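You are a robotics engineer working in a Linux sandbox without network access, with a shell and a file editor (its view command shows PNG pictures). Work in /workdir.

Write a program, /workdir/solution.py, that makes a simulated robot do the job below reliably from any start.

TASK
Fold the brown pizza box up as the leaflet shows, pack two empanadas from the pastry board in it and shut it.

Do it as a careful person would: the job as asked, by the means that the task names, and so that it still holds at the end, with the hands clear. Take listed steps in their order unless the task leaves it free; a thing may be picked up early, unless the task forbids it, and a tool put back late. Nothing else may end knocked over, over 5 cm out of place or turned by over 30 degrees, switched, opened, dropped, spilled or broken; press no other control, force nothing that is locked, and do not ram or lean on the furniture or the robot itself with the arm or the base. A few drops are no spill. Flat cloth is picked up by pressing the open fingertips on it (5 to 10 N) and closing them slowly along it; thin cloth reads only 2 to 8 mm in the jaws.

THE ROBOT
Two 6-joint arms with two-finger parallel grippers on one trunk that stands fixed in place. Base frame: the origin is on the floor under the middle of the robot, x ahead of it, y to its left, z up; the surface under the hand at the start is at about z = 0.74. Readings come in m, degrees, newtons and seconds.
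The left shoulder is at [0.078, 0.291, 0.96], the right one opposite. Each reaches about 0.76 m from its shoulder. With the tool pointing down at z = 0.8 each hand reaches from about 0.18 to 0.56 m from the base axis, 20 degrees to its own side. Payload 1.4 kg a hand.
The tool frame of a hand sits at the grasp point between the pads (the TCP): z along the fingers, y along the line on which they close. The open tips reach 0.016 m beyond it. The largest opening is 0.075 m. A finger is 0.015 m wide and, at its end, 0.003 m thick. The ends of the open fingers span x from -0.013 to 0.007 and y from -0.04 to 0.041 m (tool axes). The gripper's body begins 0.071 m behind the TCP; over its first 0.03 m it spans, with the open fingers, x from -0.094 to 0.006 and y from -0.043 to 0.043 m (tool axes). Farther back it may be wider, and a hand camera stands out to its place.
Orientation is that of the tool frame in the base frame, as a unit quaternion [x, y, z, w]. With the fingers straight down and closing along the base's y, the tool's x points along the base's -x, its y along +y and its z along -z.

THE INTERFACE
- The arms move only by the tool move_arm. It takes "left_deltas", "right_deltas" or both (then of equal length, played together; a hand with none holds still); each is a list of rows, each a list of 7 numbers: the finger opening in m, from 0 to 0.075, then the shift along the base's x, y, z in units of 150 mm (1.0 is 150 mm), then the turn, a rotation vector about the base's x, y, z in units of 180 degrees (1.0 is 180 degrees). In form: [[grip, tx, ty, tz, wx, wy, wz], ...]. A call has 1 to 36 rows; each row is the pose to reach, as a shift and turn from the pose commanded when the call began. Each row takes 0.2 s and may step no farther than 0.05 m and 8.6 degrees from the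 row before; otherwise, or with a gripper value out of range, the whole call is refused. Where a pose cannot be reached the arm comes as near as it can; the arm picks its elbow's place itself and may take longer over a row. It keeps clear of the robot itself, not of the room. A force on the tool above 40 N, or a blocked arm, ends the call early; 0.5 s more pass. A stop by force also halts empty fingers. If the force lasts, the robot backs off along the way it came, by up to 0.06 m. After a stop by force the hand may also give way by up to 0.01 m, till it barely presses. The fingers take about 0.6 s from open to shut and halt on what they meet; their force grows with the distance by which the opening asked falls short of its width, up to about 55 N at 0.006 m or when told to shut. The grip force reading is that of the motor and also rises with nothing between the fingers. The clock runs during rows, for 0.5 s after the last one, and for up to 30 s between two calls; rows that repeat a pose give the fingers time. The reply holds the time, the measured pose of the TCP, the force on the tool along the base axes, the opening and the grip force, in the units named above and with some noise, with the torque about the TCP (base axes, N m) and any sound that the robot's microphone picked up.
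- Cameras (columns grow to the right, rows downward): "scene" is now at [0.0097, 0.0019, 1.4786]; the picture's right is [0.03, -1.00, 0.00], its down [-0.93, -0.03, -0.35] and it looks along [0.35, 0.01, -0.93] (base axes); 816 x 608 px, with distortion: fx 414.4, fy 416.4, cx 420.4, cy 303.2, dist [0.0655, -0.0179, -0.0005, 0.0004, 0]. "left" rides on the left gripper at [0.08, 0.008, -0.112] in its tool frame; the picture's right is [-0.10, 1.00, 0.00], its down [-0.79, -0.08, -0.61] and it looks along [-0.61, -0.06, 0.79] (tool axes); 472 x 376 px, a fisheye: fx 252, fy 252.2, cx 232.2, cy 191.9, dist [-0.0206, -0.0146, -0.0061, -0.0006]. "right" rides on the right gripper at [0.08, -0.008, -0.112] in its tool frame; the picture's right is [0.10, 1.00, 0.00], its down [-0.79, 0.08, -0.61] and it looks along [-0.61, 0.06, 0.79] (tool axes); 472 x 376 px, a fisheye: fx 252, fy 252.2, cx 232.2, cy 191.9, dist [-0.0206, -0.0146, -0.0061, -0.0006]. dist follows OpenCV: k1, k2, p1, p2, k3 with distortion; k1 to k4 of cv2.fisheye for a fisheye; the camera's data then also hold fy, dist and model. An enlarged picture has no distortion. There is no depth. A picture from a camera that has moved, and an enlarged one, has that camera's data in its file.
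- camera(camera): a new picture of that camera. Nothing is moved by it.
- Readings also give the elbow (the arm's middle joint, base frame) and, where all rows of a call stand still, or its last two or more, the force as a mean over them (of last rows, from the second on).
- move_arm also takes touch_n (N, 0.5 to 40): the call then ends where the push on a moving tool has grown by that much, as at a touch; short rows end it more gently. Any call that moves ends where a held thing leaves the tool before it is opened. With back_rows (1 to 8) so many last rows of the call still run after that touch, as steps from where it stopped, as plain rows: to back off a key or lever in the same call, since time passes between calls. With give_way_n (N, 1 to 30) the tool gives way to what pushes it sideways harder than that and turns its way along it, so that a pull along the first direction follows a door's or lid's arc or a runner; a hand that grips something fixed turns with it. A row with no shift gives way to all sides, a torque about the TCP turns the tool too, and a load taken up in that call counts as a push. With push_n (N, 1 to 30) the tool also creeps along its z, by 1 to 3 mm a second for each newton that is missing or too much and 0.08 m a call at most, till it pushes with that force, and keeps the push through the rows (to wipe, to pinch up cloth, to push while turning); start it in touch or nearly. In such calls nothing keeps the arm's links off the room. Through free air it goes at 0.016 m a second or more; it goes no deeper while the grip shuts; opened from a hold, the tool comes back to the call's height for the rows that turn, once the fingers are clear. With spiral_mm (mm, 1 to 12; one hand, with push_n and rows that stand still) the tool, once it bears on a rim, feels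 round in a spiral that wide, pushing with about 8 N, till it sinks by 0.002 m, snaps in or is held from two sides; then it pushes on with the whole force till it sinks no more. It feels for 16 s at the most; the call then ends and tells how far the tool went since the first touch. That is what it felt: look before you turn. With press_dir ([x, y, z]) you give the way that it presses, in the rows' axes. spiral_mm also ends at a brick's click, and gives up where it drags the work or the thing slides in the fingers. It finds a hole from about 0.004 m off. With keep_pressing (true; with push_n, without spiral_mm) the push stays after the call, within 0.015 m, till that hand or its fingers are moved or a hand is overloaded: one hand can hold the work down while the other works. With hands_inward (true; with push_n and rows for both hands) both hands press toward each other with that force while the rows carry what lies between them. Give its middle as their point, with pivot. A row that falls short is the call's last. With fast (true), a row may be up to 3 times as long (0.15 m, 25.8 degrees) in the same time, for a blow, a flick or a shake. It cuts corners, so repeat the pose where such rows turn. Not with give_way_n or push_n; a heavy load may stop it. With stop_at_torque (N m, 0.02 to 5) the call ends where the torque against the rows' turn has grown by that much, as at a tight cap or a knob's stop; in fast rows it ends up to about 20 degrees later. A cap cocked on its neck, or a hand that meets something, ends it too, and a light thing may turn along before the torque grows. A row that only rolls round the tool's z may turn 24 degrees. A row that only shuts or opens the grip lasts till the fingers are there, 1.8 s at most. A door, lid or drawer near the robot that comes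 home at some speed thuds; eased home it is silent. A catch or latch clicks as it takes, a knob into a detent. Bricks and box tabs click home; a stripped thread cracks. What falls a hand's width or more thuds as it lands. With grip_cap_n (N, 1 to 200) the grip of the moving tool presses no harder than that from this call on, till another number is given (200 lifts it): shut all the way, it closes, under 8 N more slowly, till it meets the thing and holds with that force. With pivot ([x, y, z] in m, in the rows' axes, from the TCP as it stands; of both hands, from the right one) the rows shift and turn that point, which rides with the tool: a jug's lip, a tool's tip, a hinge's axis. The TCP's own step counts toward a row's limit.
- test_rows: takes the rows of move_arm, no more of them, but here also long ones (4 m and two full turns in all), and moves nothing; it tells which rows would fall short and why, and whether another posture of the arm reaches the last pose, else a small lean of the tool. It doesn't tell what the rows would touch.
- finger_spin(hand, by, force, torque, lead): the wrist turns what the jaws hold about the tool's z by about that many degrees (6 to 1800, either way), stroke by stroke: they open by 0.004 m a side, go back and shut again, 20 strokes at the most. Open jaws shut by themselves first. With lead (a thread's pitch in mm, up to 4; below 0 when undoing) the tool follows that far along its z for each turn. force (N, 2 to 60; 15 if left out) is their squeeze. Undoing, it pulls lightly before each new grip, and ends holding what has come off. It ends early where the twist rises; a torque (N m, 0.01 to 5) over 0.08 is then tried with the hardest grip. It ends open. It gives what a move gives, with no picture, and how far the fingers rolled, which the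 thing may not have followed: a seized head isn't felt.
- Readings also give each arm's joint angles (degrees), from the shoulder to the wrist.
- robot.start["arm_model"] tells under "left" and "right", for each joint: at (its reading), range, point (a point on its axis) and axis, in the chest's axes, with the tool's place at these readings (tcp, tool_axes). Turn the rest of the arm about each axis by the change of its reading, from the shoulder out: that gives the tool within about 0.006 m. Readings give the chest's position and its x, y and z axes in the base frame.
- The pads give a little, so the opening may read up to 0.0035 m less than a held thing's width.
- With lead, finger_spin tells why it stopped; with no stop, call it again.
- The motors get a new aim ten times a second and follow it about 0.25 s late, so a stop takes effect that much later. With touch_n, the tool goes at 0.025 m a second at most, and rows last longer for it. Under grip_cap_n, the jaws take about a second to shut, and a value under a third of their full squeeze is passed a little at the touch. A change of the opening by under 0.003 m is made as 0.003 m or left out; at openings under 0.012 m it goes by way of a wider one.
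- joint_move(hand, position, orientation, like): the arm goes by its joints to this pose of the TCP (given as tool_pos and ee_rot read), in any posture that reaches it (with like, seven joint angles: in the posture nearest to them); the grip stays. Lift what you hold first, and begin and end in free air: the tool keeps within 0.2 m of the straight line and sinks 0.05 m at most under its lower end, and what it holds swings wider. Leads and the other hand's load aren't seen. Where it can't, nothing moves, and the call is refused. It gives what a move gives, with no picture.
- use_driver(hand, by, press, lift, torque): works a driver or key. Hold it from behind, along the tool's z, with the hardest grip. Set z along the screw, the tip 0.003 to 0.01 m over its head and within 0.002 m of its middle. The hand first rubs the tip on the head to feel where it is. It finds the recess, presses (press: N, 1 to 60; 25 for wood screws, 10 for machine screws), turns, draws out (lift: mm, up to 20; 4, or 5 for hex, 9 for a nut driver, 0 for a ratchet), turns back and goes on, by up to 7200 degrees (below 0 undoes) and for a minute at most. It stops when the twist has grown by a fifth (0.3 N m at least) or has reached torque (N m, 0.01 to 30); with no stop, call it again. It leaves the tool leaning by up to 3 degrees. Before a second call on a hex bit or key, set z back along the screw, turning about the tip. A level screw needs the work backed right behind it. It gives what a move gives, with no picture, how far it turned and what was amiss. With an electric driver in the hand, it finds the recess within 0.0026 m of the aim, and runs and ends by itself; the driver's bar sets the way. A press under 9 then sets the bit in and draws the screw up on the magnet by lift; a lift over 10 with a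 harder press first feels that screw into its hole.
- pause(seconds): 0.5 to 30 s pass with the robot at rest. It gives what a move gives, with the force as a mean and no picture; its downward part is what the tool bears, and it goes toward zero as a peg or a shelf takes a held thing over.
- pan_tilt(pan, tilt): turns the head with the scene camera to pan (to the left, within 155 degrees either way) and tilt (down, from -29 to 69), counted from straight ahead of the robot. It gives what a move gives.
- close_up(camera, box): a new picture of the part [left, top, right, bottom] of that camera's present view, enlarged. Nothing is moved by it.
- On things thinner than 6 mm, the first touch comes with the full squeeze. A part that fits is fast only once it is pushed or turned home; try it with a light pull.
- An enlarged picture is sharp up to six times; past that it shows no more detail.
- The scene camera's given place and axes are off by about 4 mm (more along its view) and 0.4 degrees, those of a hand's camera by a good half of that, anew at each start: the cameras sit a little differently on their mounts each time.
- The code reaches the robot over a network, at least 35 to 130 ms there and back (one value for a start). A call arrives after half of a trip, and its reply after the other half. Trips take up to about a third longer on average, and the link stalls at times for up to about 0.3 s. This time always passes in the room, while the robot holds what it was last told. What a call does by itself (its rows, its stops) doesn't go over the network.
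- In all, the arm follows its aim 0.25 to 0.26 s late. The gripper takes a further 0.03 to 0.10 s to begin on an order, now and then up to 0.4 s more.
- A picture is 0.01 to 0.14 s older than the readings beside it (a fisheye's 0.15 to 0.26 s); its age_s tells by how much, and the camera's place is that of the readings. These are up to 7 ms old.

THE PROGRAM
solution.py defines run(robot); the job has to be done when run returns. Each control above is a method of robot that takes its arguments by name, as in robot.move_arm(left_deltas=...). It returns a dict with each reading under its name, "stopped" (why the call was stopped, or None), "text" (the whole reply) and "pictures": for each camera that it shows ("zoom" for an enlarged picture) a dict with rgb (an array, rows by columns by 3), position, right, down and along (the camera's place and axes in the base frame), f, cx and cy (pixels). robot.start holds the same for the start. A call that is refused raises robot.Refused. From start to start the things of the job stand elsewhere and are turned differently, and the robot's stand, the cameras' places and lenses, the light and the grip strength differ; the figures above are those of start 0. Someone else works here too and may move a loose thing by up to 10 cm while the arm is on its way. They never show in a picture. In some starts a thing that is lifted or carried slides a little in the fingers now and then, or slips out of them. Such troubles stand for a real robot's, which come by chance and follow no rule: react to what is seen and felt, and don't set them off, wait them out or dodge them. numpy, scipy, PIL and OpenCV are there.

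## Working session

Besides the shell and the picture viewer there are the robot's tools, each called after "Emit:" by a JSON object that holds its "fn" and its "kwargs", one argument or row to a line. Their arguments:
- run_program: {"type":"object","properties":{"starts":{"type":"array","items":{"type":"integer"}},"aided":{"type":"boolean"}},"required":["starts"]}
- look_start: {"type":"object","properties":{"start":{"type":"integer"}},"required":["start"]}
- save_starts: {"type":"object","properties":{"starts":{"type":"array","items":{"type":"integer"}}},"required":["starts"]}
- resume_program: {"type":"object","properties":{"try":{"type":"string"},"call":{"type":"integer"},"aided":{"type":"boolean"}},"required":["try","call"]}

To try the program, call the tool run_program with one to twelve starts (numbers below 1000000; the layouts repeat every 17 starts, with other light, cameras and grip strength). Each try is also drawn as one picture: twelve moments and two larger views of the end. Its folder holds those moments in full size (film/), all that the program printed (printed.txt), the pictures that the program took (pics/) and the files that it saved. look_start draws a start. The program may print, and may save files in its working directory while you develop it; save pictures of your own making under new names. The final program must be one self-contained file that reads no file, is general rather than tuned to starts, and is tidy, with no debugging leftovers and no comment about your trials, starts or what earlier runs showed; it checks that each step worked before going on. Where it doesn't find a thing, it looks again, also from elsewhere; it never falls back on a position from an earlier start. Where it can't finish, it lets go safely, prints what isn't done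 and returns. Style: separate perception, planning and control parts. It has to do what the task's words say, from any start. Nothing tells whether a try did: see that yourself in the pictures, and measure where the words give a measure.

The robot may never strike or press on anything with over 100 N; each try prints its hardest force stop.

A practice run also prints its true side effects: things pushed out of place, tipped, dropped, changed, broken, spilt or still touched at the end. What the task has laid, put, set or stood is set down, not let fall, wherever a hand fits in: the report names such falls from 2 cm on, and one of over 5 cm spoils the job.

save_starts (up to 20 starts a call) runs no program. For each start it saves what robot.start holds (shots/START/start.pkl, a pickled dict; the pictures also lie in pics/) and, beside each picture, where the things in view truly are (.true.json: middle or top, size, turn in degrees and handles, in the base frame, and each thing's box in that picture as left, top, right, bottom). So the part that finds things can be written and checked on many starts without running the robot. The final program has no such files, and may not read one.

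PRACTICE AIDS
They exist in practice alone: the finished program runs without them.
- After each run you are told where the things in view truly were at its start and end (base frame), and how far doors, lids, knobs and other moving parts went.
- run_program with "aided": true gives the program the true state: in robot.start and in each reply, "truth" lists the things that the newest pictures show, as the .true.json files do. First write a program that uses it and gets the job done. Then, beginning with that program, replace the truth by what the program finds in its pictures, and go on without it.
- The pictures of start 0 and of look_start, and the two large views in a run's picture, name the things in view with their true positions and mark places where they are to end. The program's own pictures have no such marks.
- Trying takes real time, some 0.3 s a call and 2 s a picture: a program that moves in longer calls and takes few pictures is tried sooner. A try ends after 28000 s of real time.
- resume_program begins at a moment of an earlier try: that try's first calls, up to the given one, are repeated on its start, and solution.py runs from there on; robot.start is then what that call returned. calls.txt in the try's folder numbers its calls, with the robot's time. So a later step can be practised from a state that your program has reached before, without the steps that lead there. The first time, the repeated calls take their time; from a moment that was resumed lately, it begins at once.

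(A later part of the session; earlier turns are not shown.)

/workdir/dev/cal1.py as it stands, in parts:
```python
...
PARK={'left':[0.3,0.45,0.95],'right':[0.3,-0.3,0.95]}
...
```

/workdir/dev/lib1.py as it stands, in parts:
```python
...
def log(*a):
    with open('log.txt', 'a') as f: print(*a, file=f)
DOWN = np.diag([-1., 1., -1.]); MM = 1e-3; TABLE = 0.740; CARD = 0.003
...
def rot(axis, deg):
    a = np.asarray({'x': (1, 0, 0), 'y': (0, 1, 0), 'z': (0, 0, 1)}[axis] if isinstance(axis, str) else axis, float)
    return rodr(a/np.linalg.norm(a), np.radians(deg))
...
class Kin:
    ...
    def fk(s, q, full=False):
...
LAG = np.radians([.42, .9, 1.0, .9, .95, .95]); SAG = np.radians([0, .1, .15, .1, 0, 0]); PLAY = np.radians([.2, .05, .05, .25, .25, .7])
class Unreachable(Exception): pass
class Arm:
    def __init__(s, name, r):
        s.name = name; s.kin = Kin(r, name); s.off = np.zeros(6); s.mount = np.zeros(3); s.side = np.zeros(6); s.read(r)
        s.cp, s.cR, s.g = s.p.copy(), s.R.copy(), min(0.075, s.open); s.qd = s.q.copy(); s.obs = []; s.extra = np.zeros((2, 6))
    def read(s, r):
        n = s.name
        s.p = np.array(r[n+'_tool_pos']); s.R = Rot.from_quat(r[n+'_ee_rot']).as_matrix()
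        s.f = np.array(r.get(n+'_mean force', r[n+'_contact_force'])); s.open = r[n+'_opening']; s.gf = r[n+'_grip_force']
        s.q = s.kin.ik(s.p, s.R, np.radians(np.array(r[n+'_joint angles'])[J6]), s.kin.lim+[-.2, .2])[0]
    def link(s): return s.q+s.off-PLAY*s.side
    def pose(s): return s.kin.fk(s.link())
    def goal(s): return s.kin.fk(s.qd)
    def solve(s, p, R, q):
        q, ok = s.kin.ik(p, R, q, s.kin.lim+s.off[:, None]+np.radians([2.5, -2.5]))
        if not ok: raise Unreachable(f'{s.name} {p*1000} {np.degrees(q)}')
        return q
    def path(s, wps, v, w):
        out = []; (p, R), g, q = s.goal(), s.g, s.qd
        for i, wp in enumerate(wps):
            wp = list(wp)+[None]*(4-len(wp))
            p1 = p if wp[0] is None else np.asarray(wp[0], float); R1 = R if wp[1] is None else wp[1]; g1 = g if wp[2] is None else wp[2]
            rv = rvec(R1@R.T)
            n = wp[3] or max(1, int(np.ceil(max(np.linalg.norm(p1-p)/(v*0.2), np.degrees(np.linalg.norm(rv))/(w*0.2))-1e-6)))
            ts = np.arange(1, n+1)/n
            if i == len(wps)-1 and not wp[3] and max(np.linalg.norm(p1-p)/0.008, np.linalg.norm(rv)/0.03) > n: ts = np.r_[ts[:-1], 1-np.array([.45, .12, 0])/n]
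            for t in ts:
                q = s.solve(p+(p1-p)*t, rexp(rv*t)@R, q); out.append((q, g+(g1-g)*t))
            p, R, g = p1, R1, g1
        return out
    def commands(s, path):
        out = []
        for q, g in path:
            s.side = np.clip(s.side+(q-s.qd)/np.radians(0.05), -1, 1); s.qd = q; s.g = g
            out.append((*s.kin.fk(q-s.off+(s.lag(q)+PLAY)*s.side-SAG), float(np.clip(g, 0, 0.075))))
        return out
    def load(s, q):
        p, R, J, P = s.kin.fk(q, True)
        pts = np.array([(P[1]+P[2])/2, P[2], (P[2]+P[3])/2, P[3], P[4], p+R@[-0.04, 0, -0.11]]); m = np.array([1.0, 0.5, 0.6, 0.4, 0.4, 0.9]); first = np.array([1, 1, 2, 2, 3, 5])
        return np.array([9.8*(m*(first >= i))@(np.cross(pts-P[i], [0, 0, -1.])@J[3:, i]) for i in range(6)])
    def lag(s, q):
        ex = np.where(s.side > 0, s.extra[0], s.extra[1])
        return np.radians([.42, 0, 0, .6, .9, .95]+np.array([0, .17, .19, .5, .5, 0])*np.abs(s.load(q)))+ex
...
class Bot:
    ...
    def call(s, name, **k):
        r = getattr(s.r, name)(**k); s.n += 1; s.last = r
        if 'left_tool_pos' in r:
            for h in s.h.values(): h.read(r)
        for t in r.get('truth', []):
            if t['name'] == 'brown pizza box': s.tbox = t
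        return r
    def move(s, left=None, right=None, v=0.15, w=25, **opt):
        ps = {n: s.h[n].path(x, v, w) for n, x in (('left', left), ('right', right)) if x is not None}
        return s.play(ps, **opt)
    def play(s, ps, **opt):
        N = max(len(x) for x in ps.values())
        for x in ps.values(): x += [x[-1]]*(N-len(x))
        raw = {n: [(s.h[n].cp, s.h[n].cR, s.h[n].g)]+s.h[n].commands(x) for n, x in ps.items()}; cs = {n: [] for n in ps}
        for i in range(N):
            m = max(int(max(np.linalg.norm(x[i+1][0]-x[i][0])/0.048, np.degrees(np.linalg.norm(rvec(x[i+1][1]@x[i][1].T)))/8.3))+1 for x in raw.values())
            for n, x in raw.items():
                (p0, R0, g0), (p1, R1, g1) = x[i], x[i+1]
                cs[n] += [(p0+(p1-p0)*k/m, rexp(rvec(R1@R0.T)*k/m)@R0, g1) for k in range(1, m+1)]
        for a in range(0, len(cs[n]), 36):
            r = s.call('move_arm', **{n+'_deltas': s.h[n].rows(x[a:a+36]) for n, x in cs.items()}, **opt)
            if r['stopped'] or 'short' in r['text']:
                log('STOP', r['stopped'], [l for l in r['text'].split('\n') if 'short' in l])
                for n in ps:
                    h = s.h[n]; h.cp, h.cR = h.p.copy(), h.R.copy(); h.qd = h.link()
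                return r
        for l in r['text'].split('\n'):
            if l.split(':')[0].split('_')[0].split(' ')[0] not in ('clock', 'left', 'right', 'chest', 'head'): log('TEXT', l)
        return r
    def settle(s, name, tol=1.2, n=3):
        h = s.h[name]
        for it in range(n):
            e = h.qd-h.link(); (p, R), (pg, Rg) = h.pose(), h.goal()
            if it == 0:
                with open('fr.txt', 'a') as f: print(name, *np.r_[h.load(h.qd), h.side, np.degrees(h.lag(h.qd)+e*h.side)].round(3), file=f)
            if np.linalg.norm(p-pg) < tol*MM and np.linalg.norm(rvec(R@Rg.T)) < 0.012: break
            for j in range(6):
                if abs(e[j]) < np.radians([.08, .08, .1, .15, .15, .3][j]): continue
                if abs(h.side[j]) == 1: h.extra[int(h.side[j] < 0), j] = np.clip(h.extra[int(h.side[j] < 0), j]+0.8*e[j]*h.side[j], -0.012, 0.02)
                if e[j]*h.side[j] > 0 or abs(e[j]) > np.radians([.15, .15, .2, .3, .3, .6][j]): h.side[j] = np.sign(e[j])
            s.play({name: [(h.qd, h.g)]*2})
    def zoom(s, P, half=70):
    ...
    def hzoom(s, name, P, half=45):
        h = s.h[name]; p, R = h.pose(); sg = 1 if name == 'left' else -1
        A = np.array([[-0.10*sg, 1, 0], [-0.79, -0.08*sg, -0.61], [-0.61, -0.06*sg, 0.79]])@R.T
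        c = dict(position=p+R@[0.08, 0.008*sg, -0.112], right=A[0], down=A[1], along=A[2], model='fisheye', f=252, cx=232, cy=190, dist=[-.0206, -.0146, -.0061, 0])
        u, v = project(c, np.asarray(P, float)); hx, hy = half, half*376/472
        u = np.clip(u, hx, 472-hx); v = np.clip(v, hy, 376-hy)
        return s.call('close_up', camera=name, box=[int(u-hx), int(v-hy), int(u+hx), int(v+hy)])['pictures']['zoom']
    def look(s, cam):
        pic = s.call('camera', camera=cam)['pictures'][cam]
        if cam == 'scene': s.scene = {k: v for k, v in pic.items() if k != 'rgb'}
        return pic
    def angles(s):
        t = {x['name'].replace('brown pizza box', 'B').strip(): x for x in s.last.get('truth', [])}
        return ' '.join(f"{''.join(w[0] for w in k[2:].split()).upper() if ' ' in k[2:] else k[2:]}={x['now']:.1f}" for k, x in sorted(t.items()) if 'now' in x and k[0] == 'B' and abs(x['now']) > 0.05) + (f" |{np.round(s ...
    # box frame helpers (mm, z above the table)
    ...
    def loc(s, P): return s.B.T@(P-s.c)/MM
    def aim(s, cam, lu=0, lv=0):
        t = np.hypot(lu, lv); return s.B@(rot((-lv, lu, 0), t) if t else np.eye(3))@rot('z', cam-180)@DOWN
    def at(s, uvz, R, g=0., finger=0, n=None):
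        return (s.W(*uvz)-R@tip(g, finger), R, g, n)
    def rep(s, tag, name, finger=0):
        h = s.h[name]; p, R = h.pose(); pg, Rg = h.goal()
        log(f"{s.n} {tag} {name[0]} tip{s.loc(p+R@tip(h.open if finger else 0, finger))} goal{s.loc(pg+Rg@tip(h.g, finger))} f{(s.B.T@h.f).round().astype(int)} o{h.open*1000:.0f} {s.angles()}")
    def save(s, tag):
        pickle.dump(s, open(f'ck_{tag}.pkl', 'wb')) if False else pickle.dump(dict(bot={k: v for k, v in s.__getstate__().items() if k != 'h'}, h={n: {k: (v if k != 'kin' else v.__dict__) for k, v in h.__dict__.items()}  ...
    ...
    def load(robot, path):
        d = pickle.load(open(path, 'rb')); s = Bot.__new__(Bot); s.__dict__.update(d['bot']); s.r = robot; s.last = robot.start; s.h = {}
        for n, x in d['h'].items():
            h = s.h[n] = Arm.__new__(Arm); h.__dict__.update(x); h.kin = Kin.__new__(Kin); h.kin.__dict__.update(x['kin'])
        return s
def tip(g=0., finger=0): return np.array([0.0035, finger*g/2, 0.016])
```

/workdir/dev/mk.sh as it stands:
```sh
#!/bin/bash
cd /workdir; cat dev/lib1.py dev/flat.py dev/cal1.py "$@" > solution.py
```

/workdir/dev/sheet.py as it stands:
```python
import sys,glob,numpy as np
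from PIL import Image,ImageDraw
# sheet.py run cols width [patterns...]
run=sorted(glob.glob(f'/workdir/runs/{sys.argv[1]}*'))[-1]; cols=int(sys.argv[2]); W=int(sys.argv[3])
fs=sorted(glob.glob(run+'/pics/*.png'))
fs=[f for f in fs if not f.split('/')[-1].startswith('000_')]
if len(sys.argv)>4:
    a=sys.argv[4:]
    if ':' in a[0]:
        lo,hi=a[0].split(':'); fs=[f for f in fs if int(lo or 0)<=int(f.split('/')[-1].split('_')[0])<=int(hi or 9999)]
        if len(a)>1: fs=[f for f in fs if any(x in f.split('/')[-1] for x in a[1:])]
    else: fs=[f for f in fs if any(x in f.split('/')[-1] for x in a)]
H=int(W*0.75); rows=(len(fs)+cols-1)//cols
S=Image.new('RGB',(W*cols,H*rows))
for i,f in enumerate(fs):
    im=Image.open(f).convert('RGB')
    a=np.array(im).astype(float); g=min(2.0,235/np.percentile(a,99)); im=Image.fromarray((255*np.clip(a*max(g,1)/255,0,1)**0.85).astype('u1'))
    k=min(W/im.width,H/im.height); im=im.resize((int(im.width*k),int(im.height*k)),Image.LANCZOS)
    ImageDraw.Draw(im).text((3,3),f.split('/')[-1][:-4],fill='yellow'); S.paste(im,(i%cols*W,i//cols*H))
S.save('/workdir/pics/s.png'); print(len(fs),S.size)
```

View /workdir/pics/s.png

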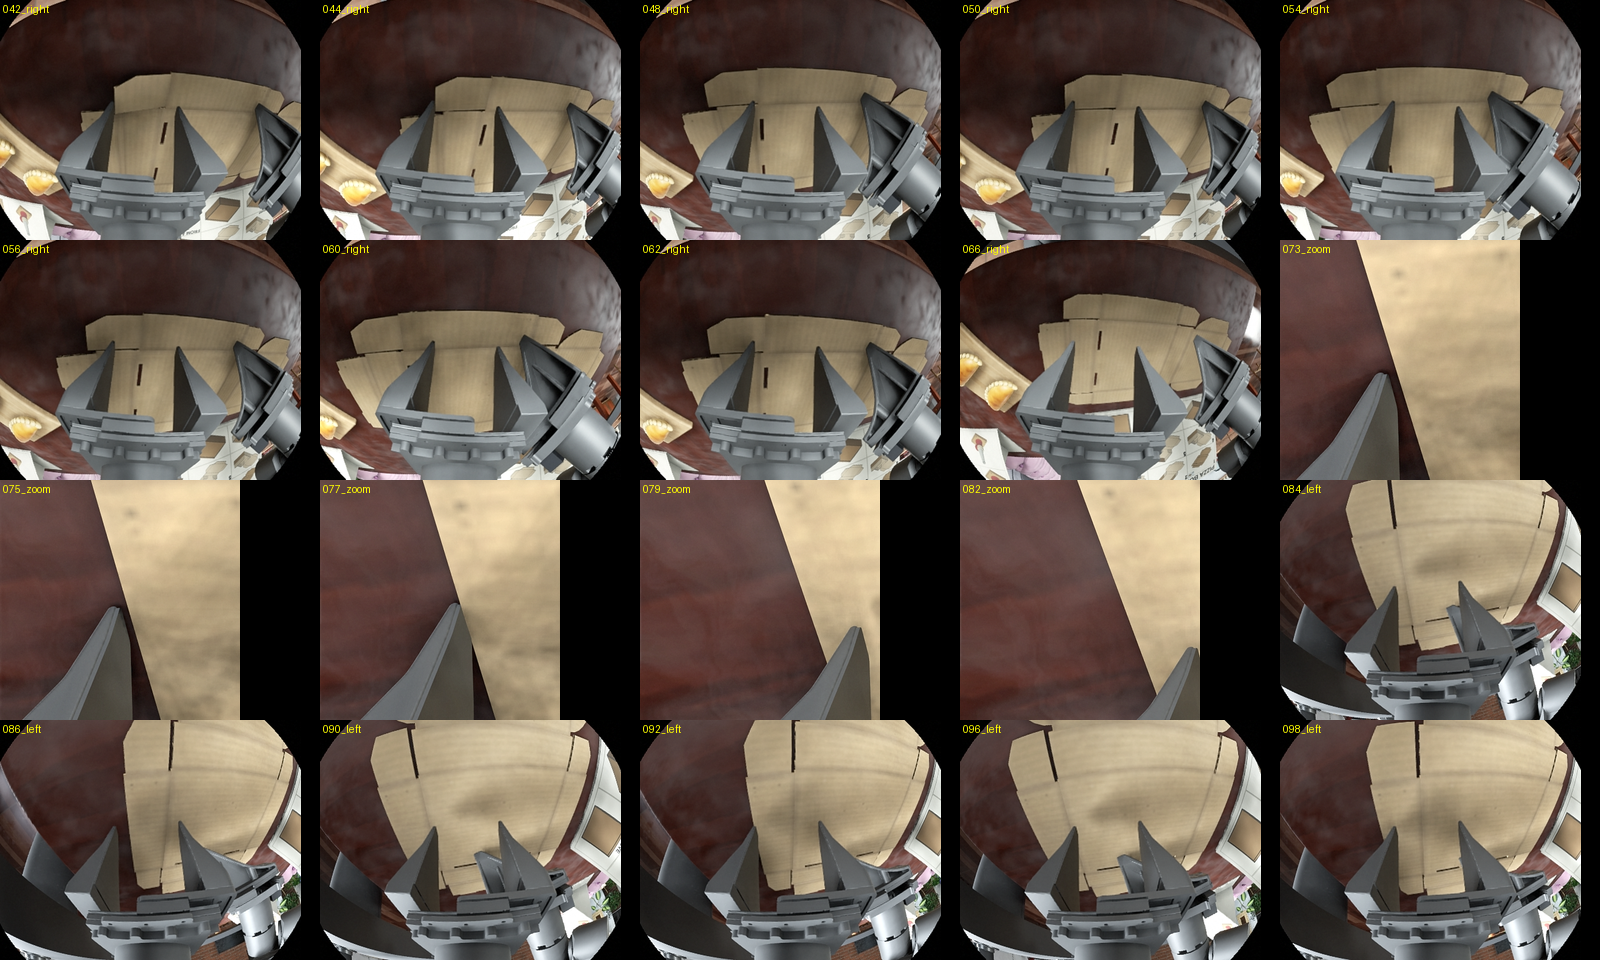

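```bash
cd /workdir
python3 - <<'EOF'
s=open('dev/lib1.py').read()
s=s.replace("class Unreachable","STIFF = np.array([80, 80, 80, 10, 10, 10.])\nclass Unreachable")
s=s.replace("""class Arm:
""","""class Arm:
    W = np.zeros(6); ff = np.zeros(6)
""")
s=s.replace("out = []; (p, R), g, q = s.goal(), s.g, s.qd","out = []; (p, R), g, q, W = s.goal(), s.g, s.qd, s.W")
s=s.replace("wp = list(wp)+[None]*(4-len(wp))","wp = list(wp)+[None]*(5-len(wp)); W1 = wp[4] if wp[4] is not None else W if wp[0] is None else np.zeros(6)")
s=s.replace("out.append((q, g+(g1-g)*t))\n            p, R, g = p1, R1, g1","out.append((q, g+(g1-g)*t if g1 > -0.5 and g > -0.5 else g1, W+(W1-W)*t))\n            p, R, g, W = p1, R1, g1, W1")
s=s.replace("""        for q, g in path:
            s.side = np.clip(s.side+(q-s.qd)/np.radians(0.05), -1, 1); s.qd = q; s.g = g
            out.append((*s.kin.fk(q-s.off+(s.lag(q)+PLAY)*s.side-SAG), float(np.clip(g, 0, 0.075))))""","""        for q, g, W in path:
            ff = s.kin.fk(q, True)[2].T@W/STIFF
            s.side = np.clip(s.side+(q-s.qd)/np.radians(0.05), -1, 1); s.qd = q; s.g = g; s.W = W; s.ff = ff
            s.qc = q+ff-s.off+(s.lag(q)+PLAY)*s.side-SAG
            out.append((*s.kin.fk(s.qc), float(np.clip(g, 0, 0.075))))""")
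s=s.replace("s.play({name: [(h.qd, h.g)]*2})","s.play({name: [(h.qd, h.g, h.W)]*2})")
s=s.replace("""    def at(s, uvz, R, g=0., finger=0, n=None):
        return (s.W(*uvz)-R@tip(g, finger), R, g, n)""","""    def at(s, uvz, R, g=0., finger=0, n=None, F=(0, 0, 0), cmd=None):
        F = s.B@np.asarray(F, float); r = R@tip(g, finger)
        return (s.W(*uvz)-r, R, g if cmd is None else cmd, n, np.r_[F, np.cross(r, F)])""")
s=s.replace("s.f = np.array(","s.tq = np.array(r[n+'_wrist_torque']); s.f = np.array(")
s=s.replace("""        for l in r['text'].split('\\n'):""","""        for n in ps:
            h = s.h[n]
            with open('k.txt', 'a') as f: print(*np.r_[h.q-h.qc, h.kin.fk(h.q, True)[2].T@np.r_[h.f, h.tq]].round(4), file=f)
        for l in r['text'].split('\\n'):""")
s=s.replace("o{h.open*1000:.0f}","o{h.open*1000:.0f}/{h.gf:.0f}")
open('dev/lib1.py','w').write(s)
EOF
cat > dev/e10.py <<'EOF'
def run(robot):
    b=Bot.load(robot,'/workdir/runs/009_start16/ck_cal.pkl')
    R0=b.aim(90,0,0); fB=1 if (b.B.T@R0[:,1])[0]>0 else -1
    a=26; g=0.075; v=-10; F=(0,0,-10)
    def tilt(t): return b.B@rot('y',-t)@b.B.T@R0
    def rep(t): b.rep(t+'A','left',-fB); b.rep(t+'B','left',fB)
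    b.move(left=[b.at((81.5-a,v,60),tilt(-2.5),g,-fB),b.at((81.5-a,v,10),tilt(-2.5),g,-fB)]); b.settle('left'); b.rep('settled','left',-fB)
    b.move(left=[b.at((81.5-a,v,3),tilt(-2.5),g,-fB,3),b.at((81.5-a,v,3),tilt(-2.5),g,-fB,3,F)]); rep('down'); b.hzoom('left',b.W(100,v,0),90)
    b.save('down')
    b.move(left=[b.at((81.5-a+2,v,3),tilt(-2.5),0.067,-fB,1,F,-1),(None,None,None,6)],grip_cap_n=5); b.hzoom('left',b.W(100,v,0),90); rep('shut')
    a=81.5+43.2-(b.h['left'].open*1000); a=81.5-a; log('a',a)
    for ph in (4,10,20,35,50):
        x=a+43.2*np.cos(np.radians(ph)); zz=43.2*np.sin(np.radians(ph)); g=np.hypot(x,zz)*MM
        b.move(left=[b.at((81.5-a,v,3),tilt(np.degrees(np.arctan2(zz-3,x))),g,-fB,4,F,-1)]); b.hzoom('left',b.W(100,v,0),90); rep(f'{ph}')
    b.save('up')
    b.move(left=[b.at((81.5-a-8,v,8),b.h['left'].goal()[1],0.075,-fB,5)]); b.look('left'); b.rep(f'rel','left',-fB)
    b.call('pause',seconds=5); b.rep('5s','left',-fB)
EOF
dev/mk.sh dev/e10.py; python3 dev/dry.py 16 2>&1 | tail -3
```

```text
    if not ok: raise Unreachable(f'{s.name} {p*1000} {np.degrees(q)}')
               ^^^^^^^^^^^^^^^^^^^^^^^^^^^^^^^^^^^^^^^^^^^^^^^^^^^^^^^
Unreachable: left [609.3 115.1 749.9] [ 20.1  93.    4.5  85.5  79.7 -79.6]
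```

```bash
cd /workdir; sed -i "s/a=81.5+43.2-(b.h\['left'\].open\*1000); a=81.5-a;/a=np.clip(b.h['left'].open*1000-43.2,12,26);/" dev/e10.py; dev/mk.sh dev/e10.py; python3 dev/dry.py 16 2>&1 | tail -1
```

```text
dry ok 18 calls 18 s
```

Emit:
{"fn": "resume_program", "kwargs": {
  "try": "runs/009_start16",
  "call": 23,
  "aided": true
}}

```text
start 16: the program ran to its end; ended at 84 s after 21 calls; force stops 0; side effects: none; picture: runs/016_start16/film.png
truly, at the start (base frame, m): brown pizza box middle [0.387, 0.152, 0.741], turned -6.0 degrees; empanada middle [0.333, -0.188, 0.769], turned 117.0 degrees; brown pizza box inside top [0.387, 0.153, 0.743], turned -6.0 degrees; empanada middle [0.41, -0.136, 0.769], turned 129.0 degrees; pastry board middle [0.372, -0.162, 0.747], turned 124.0 degrees; brown pizza box left side middle [0.285, 0.163, 0.741], turned to 0.0 degrees (shut 90.0, open 0.0); brown pizza box left front ear middle [0.274, 0.063, 0.741], turned to -0.0 degrees (shut 90.0, open 0.0); brown pizza box front wall middle [0.377, 0.054, 0.741], turned to -0.0 degrees (shut 90.0, open 0.0); brown pizza box wall top middle [0.374, 0.029, 0.741], turned to -0.0 degrees (shut 90.0, open 0.0); brown pizza box inner wall middle [0.372, 0.005, 0.741], turned to 0.0 degrees (shut 90.0, open 0.0); brown pizza box left back ear middle [0.295, 0.26, 0.741], turned to 0.0 degrees (shut 90.0, open 0.0); brown pizza box back wall middle [0.398, 0.249, 0.741], turned to -0.0 degrees (shut 90.0, open 0.0); brown pizza box right side middle [0.49, 0.141, 0.741], turned to 0.0 degrees (shut 90.0, open 0.0); brown pizza box right front ear middle [0.479, 0.041, 0.741], turned to -0.0 degrees (shut 90.0, open 0.0); brown pizza box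 right back ear middle [0.5, 0.238, 0.741], turned to 0.0 degrees (shut 90.0, open 0.0); brown pizza box left lid wing middle [0.315, 0.354, 0.741], turned to 0.0 degrees (shut 90.0, open 0.0)
truly, at the end (base frame, m): brown pizza box middle [0.382, 0.154, 0.742], turned -7.0 degrees; empanada middle [0.333, -0.188, 0.769], turned 117.0 degrees; brown pizza box inside top [0.383, 0.155, 0.743], turned -7.0 degrees; empanada middle [0.41, -0.136, 0.769], turned 129.0 degrees; brown pizza box right side middle [0.485, 0.142, 0.742], turned to 0.3 degrees (shut 90.0, open 0.0); brown pizza box right front ear middle [0.473, 0.042, 0.742], turned to 0.0 degrees (shut 90.0, open 0.0); brown pizza box right back ear middle [0.496, 0.239, 0.742], turned to 0.0 degrees (shut 90.0, open 0.0); brown pizza box front wall middle [0.371, 0.056, 0.742], turned to 0.0 degrees (shut 90.0, open 0.0); brown pizza box back wall middle [0.394, 0.251, 0.742], turned to -0.0 degrees (shut 90.0, open 0.0); brown pizza box wall top middle [0.368, 0.031, 0.742], turned to -0.0 degrees (shut 90.0, open 0.0); brown pizza box inner wall middle [0.365, 0.007, 0.742], turned to -0.0 degrees (shut 90.0, open 0.0); brown pizza box left side middle [0.28, 0.166, 0.742], turned to 0.0 degrees (shut 90.0, open 0.0); brown pizza box left front ear middle [0.268, 0.066, 0.742], turned to 0.0 degrees (shut 90.0, open 0.0); brown pizza box right lid wing middle [0.498, 0.336, 0.742], turned to 0.0 degrees (shut 90.0, open 0.0); brown pizza box left back ear middle [0.292, 0.263, 0.742], turned to 0.0 degrees (shut 90.0, open 0.0); leaflet middle [0.651, 0.243, 0.873], turned -94.0 degrees
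truly, parts that move: brown pizza box left side turns from 90 (shut) to 0 (open) degrees: 0 at the start, 0 to 0 on the way, 0 at the end; brown pizza box left front ear turns from 90 (shut) to 0 (open) degrees: -0 at the start, -0 to -0 on the way, 0 at the end; brown pizza box front wall turns from 90 (shut) to 0 (open) degrees: -0 at the start, -0 to -0 on the way, 0 at the end; brown pizza box wall top turns from 90 (shut) to 0 (open) degrees: -0 at the start, -0 to -0 on the way, -0 at the end; brown pizza box inner wall turns from 90 (shut) to 0 (open) degrees: 0 at the start, 0 to 0 on the way, -0 at the end; brown pizza box left back ear turns from 90 (shut) to 0 (open) degrees: 0 at the start, 0 to 0 on the way, 0 at the end; brown pizza box back wall turns from 90 (shut) to 0 (open) degrees: -0 at the start, -0 to -0 on the way, -0 at the end; brown pizza box right side turns from 90 (shut) to 0 (open) degrees: 0 at the start, 0 to 2.9 on the way, 0.3 at the end
```

```bash
cd /workdir; cat runs/016*/log.txt | cut -c1-150;  python3 dev/sheet.py 016 4 400; python3 -c "
import numpy as np
d=np.loadtxt('runs/016_start16/k.txt'); print([round(np.polyfit(d[:,j],d[:,6+j],1)[0],1) for j in range(6)])"
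```

```text
27 settled l tip[ 56.7 -11.1  13. ] goal[ 55.5 -10.   10. ] f[ 9 -3 -2] o75/0  |[0 0 1]-6,0
28 downA l tip[ 55.4 -11.    3. ] goal[ 55.5 -10.    3. ] f[-1  0 12] o75/0  |[0 0 1]-6,0
28 downB l tip[130.2 -12.   -0.1] goal[130.4 -10.   -0.3] f[-1  0 12] o75/0  |[0 0 1]-6,0
CHECKPOINT down call 29
31 shutA l tip[ 60.8 -10.6   3.6] goal[590.5 -10.  -20.3] f[ 8 -2  6] o64/5 RS=0.4 |[ 2 -1  1]-6,0
31 shutB l tip[124.4 -11.5   1.5] goal[-408.6  -10.    23.4] f[ 8 -2  6] o64/5 RS=0.4 |[ 2 -1  1]-6,0
a 20.4
33 4A l tip[ 61.  -10.5   3.5] goal[592.9 -10.    3.1] f[ 8 -1  7] o64/4 RS=2.9 |[ 2 -1  1]-6,0
33 4B l tip[124.6 -11.6   3.3] goal[-407.1  -10.     2.9] f[ 8 -1  7] o64/4 RS=2.9 |[ 2 -1  1]-6,0
35 10A l tip[ 64.5 -10.6   3.3] goal[591.4 -10.   40.9] f[4 0 5] o48/0 RS=0.3 |[ 5 -1  1]-5,0
35 10B l tip[112.4 -10.5   6.3] goal[-406.   -10.   -30.4] f[4 0 5] o48/0 RS=0.3 |[ 5 -1  1]-5,0
37 20A l tip[ 72.3 -10.1   3.5] goal[582.8 -10.  103.7] f[ 4 -2  4] o18/0 RS=0.3 |[11 -1  1]-5,0
37 20B l tip[ 90.1 -10.    6.3] goal[-399.   -10.   -85.8] f[ 4 -2  4] o18/0 RS=0.3 |[11 -1  1]-5,0
39 35A l tip[77.5 -9.7  3.8] goal[555.3 -10.  195.9] f[ 4 -2  3] o0/0 RS=0.3 |[14 -2  1]-4,0
39 35B l tip[77.9 -9.7  4. ] goal[-376.2  -10.  -167.7] f[ 4 -2  3] o0/0 RS=0.3 |[14 -2  1]-4,0
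41 50A l tip[72.6 -9.8  4.1] goal[509.9 -10.  283.4] f[ 5 -1  1] o0/0 RS=0.3 |[10 -1  1]-5,0
41 50B l tip[72.6 -9.8  4.1] goal[-338.2  -10.  -246.4] f[ 5 -1  1] o0/0 RS=0.3 |[10 -1  1]-5,0
CHECKPOINT up call 41
43 rel l tip[53.3 -9.5  7.9] goal[ 53.1 -10.    8. ] f[ 4 -1 -5] o74/0 RS=0.3 |[-5  1  2]-7,0
44 5s l tip[51.8 -8.7  7.6] goal[ 53.1 -10.    8. ] f[ 4  0 -4] o74/0 RS=0.3 |[-5  1  2]-7,0
8 (1600, 600)
[np.float64(20.9), np.float64(49.0), np.float64(101.3), np.float64(-8.5), np.float64(11.1), np.float64(13.1)]
```

View /workdir/pics/s.png

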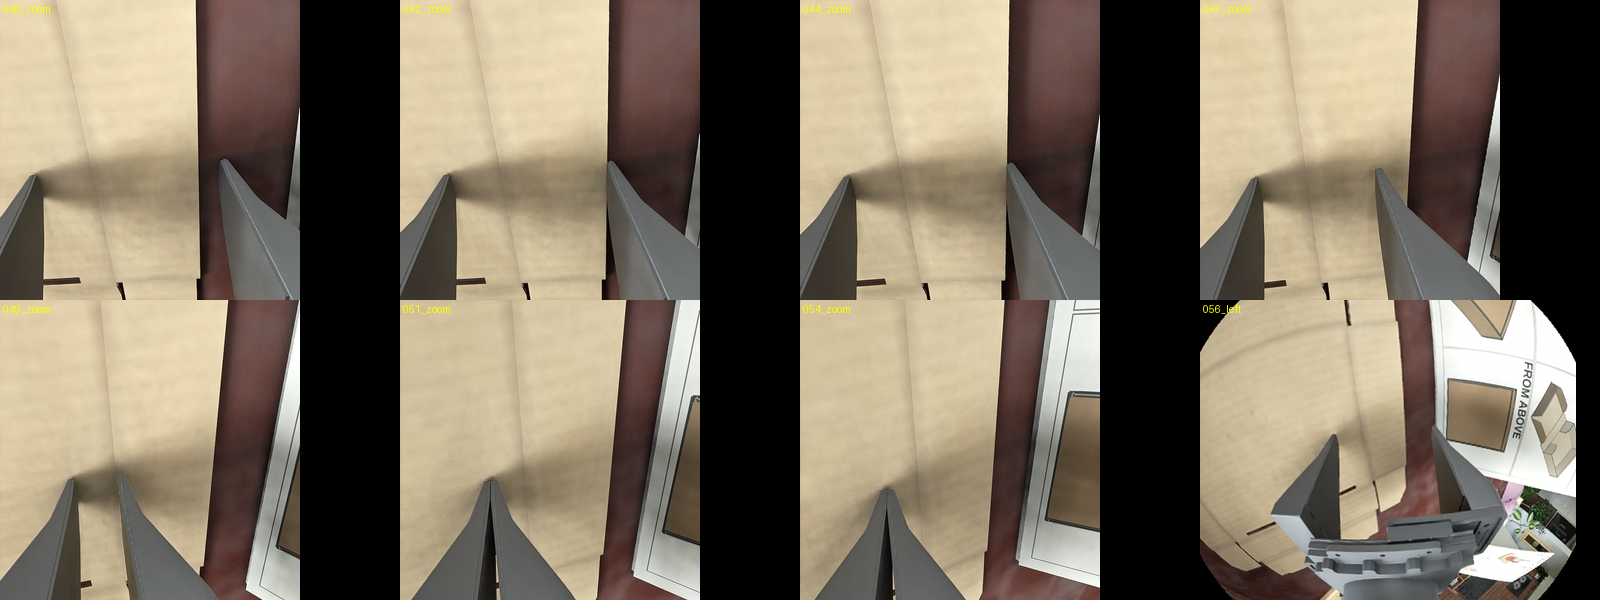

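```bash
cd /workdir; cat > dev/an7.py <<'EOF'
import re,sys
for f in ('lib1','flat','cal1'): exec(open(f'dev/{f}.py').read())
class R0: start=None
b=Bot.load(R0,'runs/009_start16/ck_cal.pkl'); h=b.h['right']
R=b.aim(180,0,-12); fB=1 if (b.B.T@R[:,1])[1]<0 else -1
for l in open('runs/014_start16/log.txt'):
    if ' r tip' not in l: continue
    a=[np.array(x.split(),float) for x in re.findall(r'\[([^\]]*)\]',l)[:4]]
    p=b.at(a[1],R,0.04,fB)[0]; q=h.solve(p,R,h.qd)+np.radians(a[2]); p,Rr,J,P=h.kin.fk(q,True); r=Rr@tip(0.04,fB)
    Jt=J[:3]+np.cross(J[3:].T,r).T; tau=-STIFF*np.radians(a[2]); w=1/(STIFF*np.radians(0.3))
    F=np.linalg.lstsq(Jt.T*w[:,None],tau*w,rcond=None)[0]; print(l[:8],b.B.T@F,(Jt.T@F-tau)/STIFF*57.3,re.findall(r'LFE=\S+',l))
print('stiffness N/mm'); print(np.round(np.linalg.inv(b.B.T@Jt@np.diag(1/STIFF)@Jt.T@b.B)/1000,2).tolist())
d=np.loadtxt('runs/016_start16/k.txt'); np.set_printoptions(precision=2); print(np.c_[np.degrees(d[:,:6]),d[:,6:]])
EOF
python3 dev/an7.py
```

```text
26 down  [-0.5  0.5 -2. ] [ 0.2 -0.3  0.4 -0.   0.1  0.4] []
29 push  [-0.7  2.7 -3.5] [-0.3 -0.1  0.2  0.   0.   0.3] []
31 push  [-1.5  5.8 -5.9] [-0.3 -0.2  0.4 -0.  -0.   0.3] []
33 push  [-1.5  4.6 -4. ] [ 0.2  0.  -0.1  0.1  0.2  0.7] []
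35 push  [-1.4  4.4 -3.2] [ 0.1  0.  -0.1  0.1  0.2  0.7] []
37 push  [-1.3  4.2 -2.3] [ 0.1  0.1 -0.2  0.1  0.2  0.6] []
39 push  [-1.3  3.9 -1.5] [ 0.  -0.  -0.   0.1  0.1  0.5] []
41 push  [-1.2  3.6 -0.4] [-0.  -0.1  0.1  0.   0.1  0.4] []
43 push  [-1.2  3.5  0.2] [-0.1  0.   0.   0.   0.   0.4] ['LFE=0.9']
45 push  [-1.1  3.3  0.7] [-0.2 -0.   0.1  0.   0.   0.4] ['LFE=4.0']
47 push  [-1.2  3.   1.2] [ 0.  -0.2  0.3  0.   0.1  0.4] ['LFE=14.1']
49 rel r [ 0.3  0.5 -0.3] [-0.   0.2 -0.3  0.  -0.1 -0.3] ['LFE=2.7']
stiffness N/mm
[[0.16, -0.05, 0.02], [-0.05, 0.18, -0.13], [0.02, -0.13, 0.51]]
[[-0.24 -1.85 -0.2   0.26  0.56  1.03  0.46 -1.31 -0.67  0.05 -0.08  0.11]
 [ 0.24 -1.52  1.52 -1.04 -1.04  0.69 -0.09  1.13  3.1   2.55 -0.17  0.48]
 [-0.7   2.06  1.   -0.61 -0.96  0.67 -0.62  1.98  0.76 -0.34 -0.03  0.01]
 [-0.46  1.95 -0.74  0.77 -0.89  0.68  0.06 -0.9  -2.77 -2.36 -0.05 -0.35]
 [-0.17 -4.27 -1.63  4.05  1.24  0.77  0.   -5.39 -2.52  0.21  0.46  0.  ]
 [-0.3  -0.93 -1.28  3.25  1.4  -1.   -0.06 -4.08 -3.88 -1.55  0.26 -0.46]
 [-0.46 -0.7  -1.78  3.38  0.9  -1.68 -0.15 -4.33 -4.01 -1.48  0.37 -0.65]
 [-0.4  -1.1  -1.01  2.27  1.05 -0.84 -0.51 -2.55 -2.11 -0.64  0.39 -0.31]
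 [-0.31 -0.83 -1.19  1.84  1.04 -0.58  0.34 -2.65 -2.65 -1.07  0.12 -0.3 ]
 [-0.53 -0.22 -1.62 -0.17  0.93 -1.21  0.34 -2.15 -2.58 -1.21  0.06 -0.3 ]
 [-0.64 -0.13 -1.63 -2.06  0.83  0.26 -0.15 -1.43 -2.46 -1.23  0.02 -0.17]
 [-0.55  1.68 -0.1  -1.24 -0.74 -0.95 -0.12  1.05 -0.52 -0.5  -0.33 -0.13]]
```

```bash
cd /workdir
python3 - <<'EOF'
s=open('dev/lib1.py').read()
s=s.replace("""    def goal(s):""","""    def force(s, r):
        p, R, J, _ = s.kin.fk(s.link(), True); Jt = J[:3]+np.cross(J[3:].T, R@r).T
        return np.linalg.lstsq(Jt.T/STIFF[:, None], s.qd+s.ff-s.link(), rcond=None)[0]
    def goal(s):""")
s=s.replace("goal{s.loc(pg+Rg@tip(h.g, finger))} f{(s.B.T@h.f).round().astype(int)}","goal{s.loc(pg+Rg@tip(h.g if h.g >= 0 else h.open, finger)).round().astype(int)} F{s.B.T@h.force(tip(h.open, finger))}")
s=s.replace("abs(x['now']) > 0.05","abs(x['now']) > 0.45")
open('dev/lib1.py','w').write(s)
EOF
cat > dev/e11.py <<'EOF'
def run(robot):
    b=Bot.load(robot,'/workdir/runs/009_start16/ck_cal.pkl')
    RH=b.aim(150,0,15)
    R=b.aim(180,0,-12); fB=1 if (b.B.T@R[:,1])[1]<0 else -1; g=0.05; u=-98
    b.move(left=[b.at((-98,60,70),RH),b.at((-98,60,10),RH)],right=[b.at((u,-132,80),R,g,fB),b.at((u,-132,8),R,g,fB)])
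    b.settle('right')
    b.move(left=[b.at((-98,60,3),RH,n=2),b.at((-98,60,3),RH,n=3,F=(0,0,-15))],right=[b.at((u,-132,0),R,g,fB,3),b.at((u,-132,0),R,g,fB,2,(0,0,-1.5))],v=0.03); b.rep('hold','left'); b.rep('down','right',fB)
    b.move(right=[b.at((u,-127,1),R,g,fB,3,(0,6,-2)),b.at((u,-127,1),R,g,fB,3,(0,6,0))]); b.rep('push','right',fB)
    for ph in (5,10,15,22,30,40):
        c,s=np.cos(np.radians(ph)),np.sin(np.radians(ph))
        b.move(right=[b.at((u,-73.5-53.5*c,1+53.5*s),R,g,fB,3,(0,5*c+2*s,-5*s+2*c))]); b.rep(f'ph{ph}','right',fB)
    b.look('right')
    b.move(right=[b.at((u,-125,20),R,g,fB)],v=0.06); b.look('right'); b.rep('back','right',fB)
    for v,z in ((-95,25),(-77,28),(-55,28),(-35,16)):
        b.move(right=[b.at((u,v,z),R,g,fB,F=(0,2,0))],v=0.06); b.look('right'); b.rep('push','right',fB)
        b.move(right=[b.at((u,max(v-40,-130),22),R,g,fB)],v=0.06); b.rep('back','right',fB)
        b.call('pause',seconds=4); b.rep('4s','right',fB)
    b.move(left=[b.at((-98,60,70),RH)],right=[b.at((u,-120,100),R,g,fB)]); b.look('right'); b.rep('up','right',fB)
    b.move(right=[(PARK['right'],DOWN)])
    R0=b.aim(90,0,0); fB=1 if (b.B.T@R0[:,1])[0]>0 else -1
    a=26; g=0.075; v=-10; F=(0,0,-25)
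    def tilt(t): return b.B@rot('y',-t)@b.B.T@R0
    def rep(t): b.rep(t+'A','left',-fB); b.rep(t+'B','left',fB)
    b.move(left=[b.at((81.5-a,v,70),tilt(-2.5),g,-fB),b.at((81.5-a,v,10),tilt(-2.5),g,-fB)]); b.settle('left')
    b.move(left=[b.at((81.5-a,v,3),tilt(-2.5),g,-fB,3),b.at((81.5-a,v,3),tilt(-2.5),g,-fB,4,F)]); rep('down'); b.hzoom('left',b.W(100,v,0),90)
    b.move(left=[b.at((81.5-a+2,v,3),tilt(-2.5),0.067,-fB,1,F,-1),(None,None,None,6)],grip_cap_n=16); b.hzoom('left',b.W(100,v,0),90); rep('shut')
    a=np.clip(b.h['left'].open*1000-43.2,12,26)
    for ph in (4,10,20,35,50):
        x=a+43.2*np.cos(np.radians(ph)); zz=43.2*np.sin(np.radians(ph)); g=np.hypot(x,zz)*MM
        b.move(left=[b.at((81.5-a,v,3),tilt(np.degrees(np.arctan2(zz-3,x))),g,-fB,4,F,-1)]); b.hzoom('left',b.W(100,v,0),90); b.rep(f'{ph}B','left',fB)
    b.move(left=[b.at((81.5-a-8,v,8),b.h['left'].goal()[1],0.075,-fB,5)]); b.look('left'); b.rep(f'rel','left',-fB)
    b.call('pause',seconds=5); b.rep('5s','left',-fB)
EOF
dev/mk.sh dev/e11.py; python3 dev/dry.py 16 2>&1 | tail -1
```

```text
dry ok 49 calls 54 s
```

Emit:
{"fn": "resume_program", "kwargs": {
  "try": "runs/009_start16",
  "call": 23,
  "aided": true
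}}

```text
start 16: the program ran to its end; ended at 142 s after 55 calls; force stops 0; side effects: empanada box is still touched; picture: runs/017_start16/film.png
truly, at the start (base frame, m): brown pizza box middle [0.387, 0.152, 0.741], turned -6.0 degrees; empanada middle [0.333, -0.188, 0.769], turned 117.0 degrees; brown pizza box inside top [0.387, 0.153, 0.743], turned -6.0 degrees; empanada middle [0.41, -0.136, 0.769], turned 129.0 degrees; pastry board middle [0.372, -0.162, 0.747], turned 124.0 degrees; brown pizza box left side middle [0.285, 0.163, 0.741], turned to 0.0 degrees (shut 90.0, open 0.0); brown pizza box left front ear middle [0.274, 0.063, 0.741], turned to -0.0 degrees (shut 90.0, open 0.0); brown pizza box front wall middle [0.377, 0.054, 0.741], turned to -0.0 degrees (shut 90.0, open 0.0); brown pizza box wall top middle [0.374, 0.029, 0.741], turned to -0.0 degrees (shut 90.0, open 0.0); brown pizza box inner wall middle [0.372, 0.005, 0.741], turned to 0.0 degrees (shut 90.0, open 0.0); brown pizza box left back ear middle [0.295, 0.26, 0.741], turned to 0.0 degrees (shut 90.0, open 0.0); brown pizza box back wall middle [0.398, 0.249, 0.741], turned to -0.0 degrees (shut 90.0, open 0.0); brown pizza box right side middle [0.49, 0.141, 0.741], turned to 0.0 degrees (shut 90.0, open 0.0); brown pizza box right front ear middle [0.479, 0.041, 0.741], turned to -0.0 degrees (shut 90.0, open 0.0); brown pizza box right back ear middle [0.5, 0.238, 0.741], turned to 0.0 degrees (shut 90.0, open 0.0); brown pizza box left lid wing middle [0.315, 0.354, 0.741], turned to 0.0 degrees (shut 90.0, open 0.0)
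truly, at the end (base frame, m): brown pizza box middle [0.381, 0.154, 0.742], turned -6.0 degrees; empanada middle [0.333, -0.188, 0.769], turned 117.0 degrees; brown pizza box inside top [0.381, 0.155, 0.743], turned -6.0 degrees; empanada middle [0.41, -0.136, 0.769], turned 129.0 degrees; brown pizza box right side middle [0.484, 0.142, 0.742], turned to 2.6 degrees (shut 90.0, open 0.0); brown pizza box right front ear middle [0.472, 0.043, 0.743], turned to 0.0 degrees (shut 90.0, open 0.0); brown pizza box right back ear middle [0.494, 0.239, 0.743], turned to 0.0 degrees (shut 90.0, open 0.0); brown pizza box front wall middle [0.37, 0.056, 0.742], turned to 0.0 degrees (shut 90.0, open 0.0); brown pizza box back wall middle [0.392, 0.251, 0.742], turned to -0.0 degrees (shut 90.0, open 0.0); brown pizza box wall top middle [0.367, 0.031, 0.742], turned to -0.0 degrees (shut 90.0, open 0.0); brown pizza box inner wall middle [0.365, 0.007, 0.742], turned to -0.0 degrees (shut 90.0, open 0.0); brown pizza box left side middle [0.279, 0.165, 0.742], turned to 0.0 degrees (shut 90.0, open 0.0); brown pizza box left front ear middle [0.268, 0.067, 0.749], turned to 15.2 degrees (shut 90.0, open 0.0); brown pizza box right lid wing middle [0.495, 0.336, 0.742], turned to 0.0 degrees (shut 90.0, open 0.0); brown pizza box left back ear middle [0.29, 0.262, 0.742], turned to 0.1 degrees (shut 90.0, open 0.0); leaflet middle [0.651, 0.243, 0.873], turned -94.0 degrees
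truly, parts that move: brown pizza box left side turns from 90 (shut) to 0 (open) degrees: 0 at the start, 0 to 0 on the way, 0 at the end; brown pizza box left front ear turns from 90 (shut) to 0 (open) degrees: -0 at the start, -0 to 41.3 on the way, 15.2 at the end; brown pizza box front wall turns from 90 (shut) to 0 (open) degrees: -0 at the start, -0 to -0 on the way, 0 at the end; brown pizza box wall top turns from 90 (shut) to 0 (open) degrees: -0 at the start, -0 to -0 on the way, -0 at the end; brown pizza box inner wall turns from 90 (shut) to 0 (open) degrees: 0 at the start, 0 to 0 on the way, -0 at the end; brown pizza box left back ear turns from 90 (shut) to 0 (open) degrees: 0 at the start, 0 to 0.1 on the way, 0.1 at the end; brown pizza box back wall turns from 90 (shut) to 0 (open) degrees: -0 at the start, -0 to -0 on the way, -0 at the end; brown pizza box right side turns from 90 (shut) to 0 (open) degrees: 0 at the start, 0 to 9 on the way, 2.6 at the end
```

```bash
cd /workdir; cat runs/017*/log.txt | cut -c1-150;  python3 dev/sheet.py 017 5 320
```

```text
28 hold l tip[-97.6  60.2   2.5] goal[-98  60   3] F[ -0.1  -0.1 -14.5] o0/42  |[0 0 2]-6,0
28 down r tip[ -96.7 -131.1    0.5] goal[ -98 -132    0] F[-0.2  0.1 -1.6] o49/0  |[0 0 2]-6,0
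29 push r tip[ -94.6 -124.5    1.7] goal[ -98 -127    1] F[-0.3  5.6  0.1] o50/2  |[0 0 2]-6,0
30 ph5 r tip[ -94.  -124.4    8.8] goal[ -98 -127    6] F[-0.4  5.2  0.3] o50/3 LFE=5.9 |[0 0 2]-6,0
31 ph10 r tip[ -93.8 -124.3   11.7] goal[ -98 -126   10] F[-0.4  5.2  0.6] o50/3 LFE=9.0 |[0 0 2]-6,0
32 ph15 r tip[ -94.  -123.3   15.9] goal[ -98 -125   15] F[-0.4  5.   0.5] o50/3 LFE=13.8 |[0 0 2]-6,0
33 ph22 r tip[ -94.1 -121.7   22.5] goal[ -98 -123   21] F[-0.3  5.3 -0.6] o50/2 LFE=20.5 |[0 0 2]-6,0
34 ph30 r tip[ -94.1 -117.5   31.4] goal[ -98 -120   28] F[-0.4  5.5 -2.2] o49/2 LFE=30.6 |[0 0 1]-6,0
35 ph40 r tip[ -94.1 -112.    39.6] goal[ -98 -114   35] F[-0.5  5.1 -3.1] o49/2 LFE=40.9 |[0 0 1]-6,0
38 back r tip[ -98.9 -123.4   21.1] goal[ -98 -125   20] F[-0.   0.  -0.3] o49/0 LFE=17.5 |[0 0 2]-6,0
40 push r tip[-92.  -79.1  30.9] goal[-98 -95  25] F[-0.3  0.4 -0.6] o49/0 LFE=15.2 |[0 0 2]-6,0
41 back r tip[ -99.2 -127.8   21.5] goal[ -98 -130   22] F[ 0.2 -0.2  0.5] o49/0 LFE=15.2 |[0 0 2]-6,0
42 4s r tip[ -99.2 -127.8   21.6] goal[ -98 -130   22] F[ 0.2 -0.2  0.4] o49/0 LFE=15.2 |[0 0 2]-6,0
44 push r tip[-93.  -61.4  34.1] goal[-98 -77  28] F[-0.4  0.1 -0.4] o49/0 LFE=15.2 |[0 0 2]-6,0
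45 back r tip[ -99.2 -114.9   22.1] goal[ -98 -117   22] F[ 0.3 -0.2  0.1] o49/0 LFE=15.2 |[0 0 2]-6,0
46 4s r tip[ -99.  -114.9   22.1] goal[ -98 -117   22] F[ 0.2 -0.2  0.1] o49/0 LFE=15.2 |[0 0 2]-6,0
48 push r tip[-93.9 -47.3  34.7] goal[-98 -55  28] F[-0.1  1.6 -1.7] o49/0 LFE=15.2 |[0 0 2]-6,0
49 back r tip[-98.9 -93.7  22.2] goal[-98 -95  22] F[ 0.2  0.1 -0.1] o49/0 LFE=15.2 |[0 0 2]-6,0
50 4s r tip[-98.8 -93.4  22.4] goal[-98 -95  22] F[ 0.2  0.  -0.2] o49/0 LFE=15.2 |[0 0 2]-6,0
STOP None ['right hand out of reach, approached as far as the arm can: row 6 (row 6: the arm would meet the other arm; short by 0.003 m and 0.0 degree
52 push r tip[-95.6 -52.   26.2] goal[-96 -53  26] F[0.1 2.  0. ] o48/0 LFE=15.2 |[0 0 2]-6,0
53 back r tip[-98.2 -51.4   9.9] goal[-98 -75  22] F[ 0.6 -4.7  7.5] o49/0 LFE=15.2 |[0 0 2]-6,0
54 4s r tip[-97.9 -51.    9.9] goal[-98 -75  22] F[ 0.5 -4.8  7.6] o49/0 LFE=15.2 |[0 0 2]-6,0
56 up r tip[-101.7  -95.3   87.4] goal[ -98 -120  100] F[ 0.6 -5.3  8.5] o49/0 LFE=15.2 |[0 0 2]-6,0
62 downA l tip[ 56.3 -10.9   0.3] goal[ 55 -10   3] F[ -0.1  -0.3 -24.1] o75/0 LFE=15.2 |[0 0 1]-6,0
62 downB l tip[131.  -11.5  -2.7] goal[130 -10   0] F[  6.8   0.5 -23.7] o75/0 LFE=15.2 |[0 0 1]-6,0
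65 shutA l tip[ 59.3 -10.5   1.2] goal[ 59 -10   3] F[ -0.2  -0.2 -24.2] o64/13 LFE=15.2 |[ 2 -1  1]-6,0
65 shutB l tip[123.2 -11.7  -1.2] goal[123 -10   0] F[  5.9   0.6 -23.9] o64/13 LFE=15.2 |[ 2 -1  1]-6,0
67 4B l tip[123.2 -11.8   0.5] goal[125 -10   3] F[  6.1   0.9 -23.8] o64/13 LFE=15.2 RS=2.9 |[ 2 -1  1]-6,0
69 10B l tip[122.5 -11.5   4.9] goal[124 -10   8] F[  6.    1.  -23.7] o64/11 LFE=15.2 RS=9.0 |[ 2 -1  1]-6,0
71 20B l tip[116.7 -10.8  11.1] goal[120 -10  14] F[  5.7   1.1 -23.5] o58/0 LFE=15.2 RS=2.6 |[ 2 -1  1]-6,0
73 35B l tip[84.4 -9.5  9. ] goal[102 -10  19] F[  4.8   1.5 -24.1] o27/0 LFE=15.2 RS=2.6 |[ 2 -1  1]-6,0
75 50B l tip[55.8 -8.4 -0.9] goal[ 86 -10  18] F[  4.6   2.1 -24.7] o0/6 LFE=15.2 RS=2.6 |[ 3 -1  1]-6,0
77 rel l tip[50.3 -7.5  6.6] goal[ 53 -10   8] F[-0.3 -0.4  0.3] o75/0 LFE=15.2 RS=2.6 |[-6  1  2]-6,0
78 5s l tip[49.  -7.   6.8] goal[ 53 -10   8] F[ 0.3 -0.4 -0.4] o75/0 LFE=15.2 RS=2.6 |[-6  1  2]-6,0
15 (1600, 720)
```

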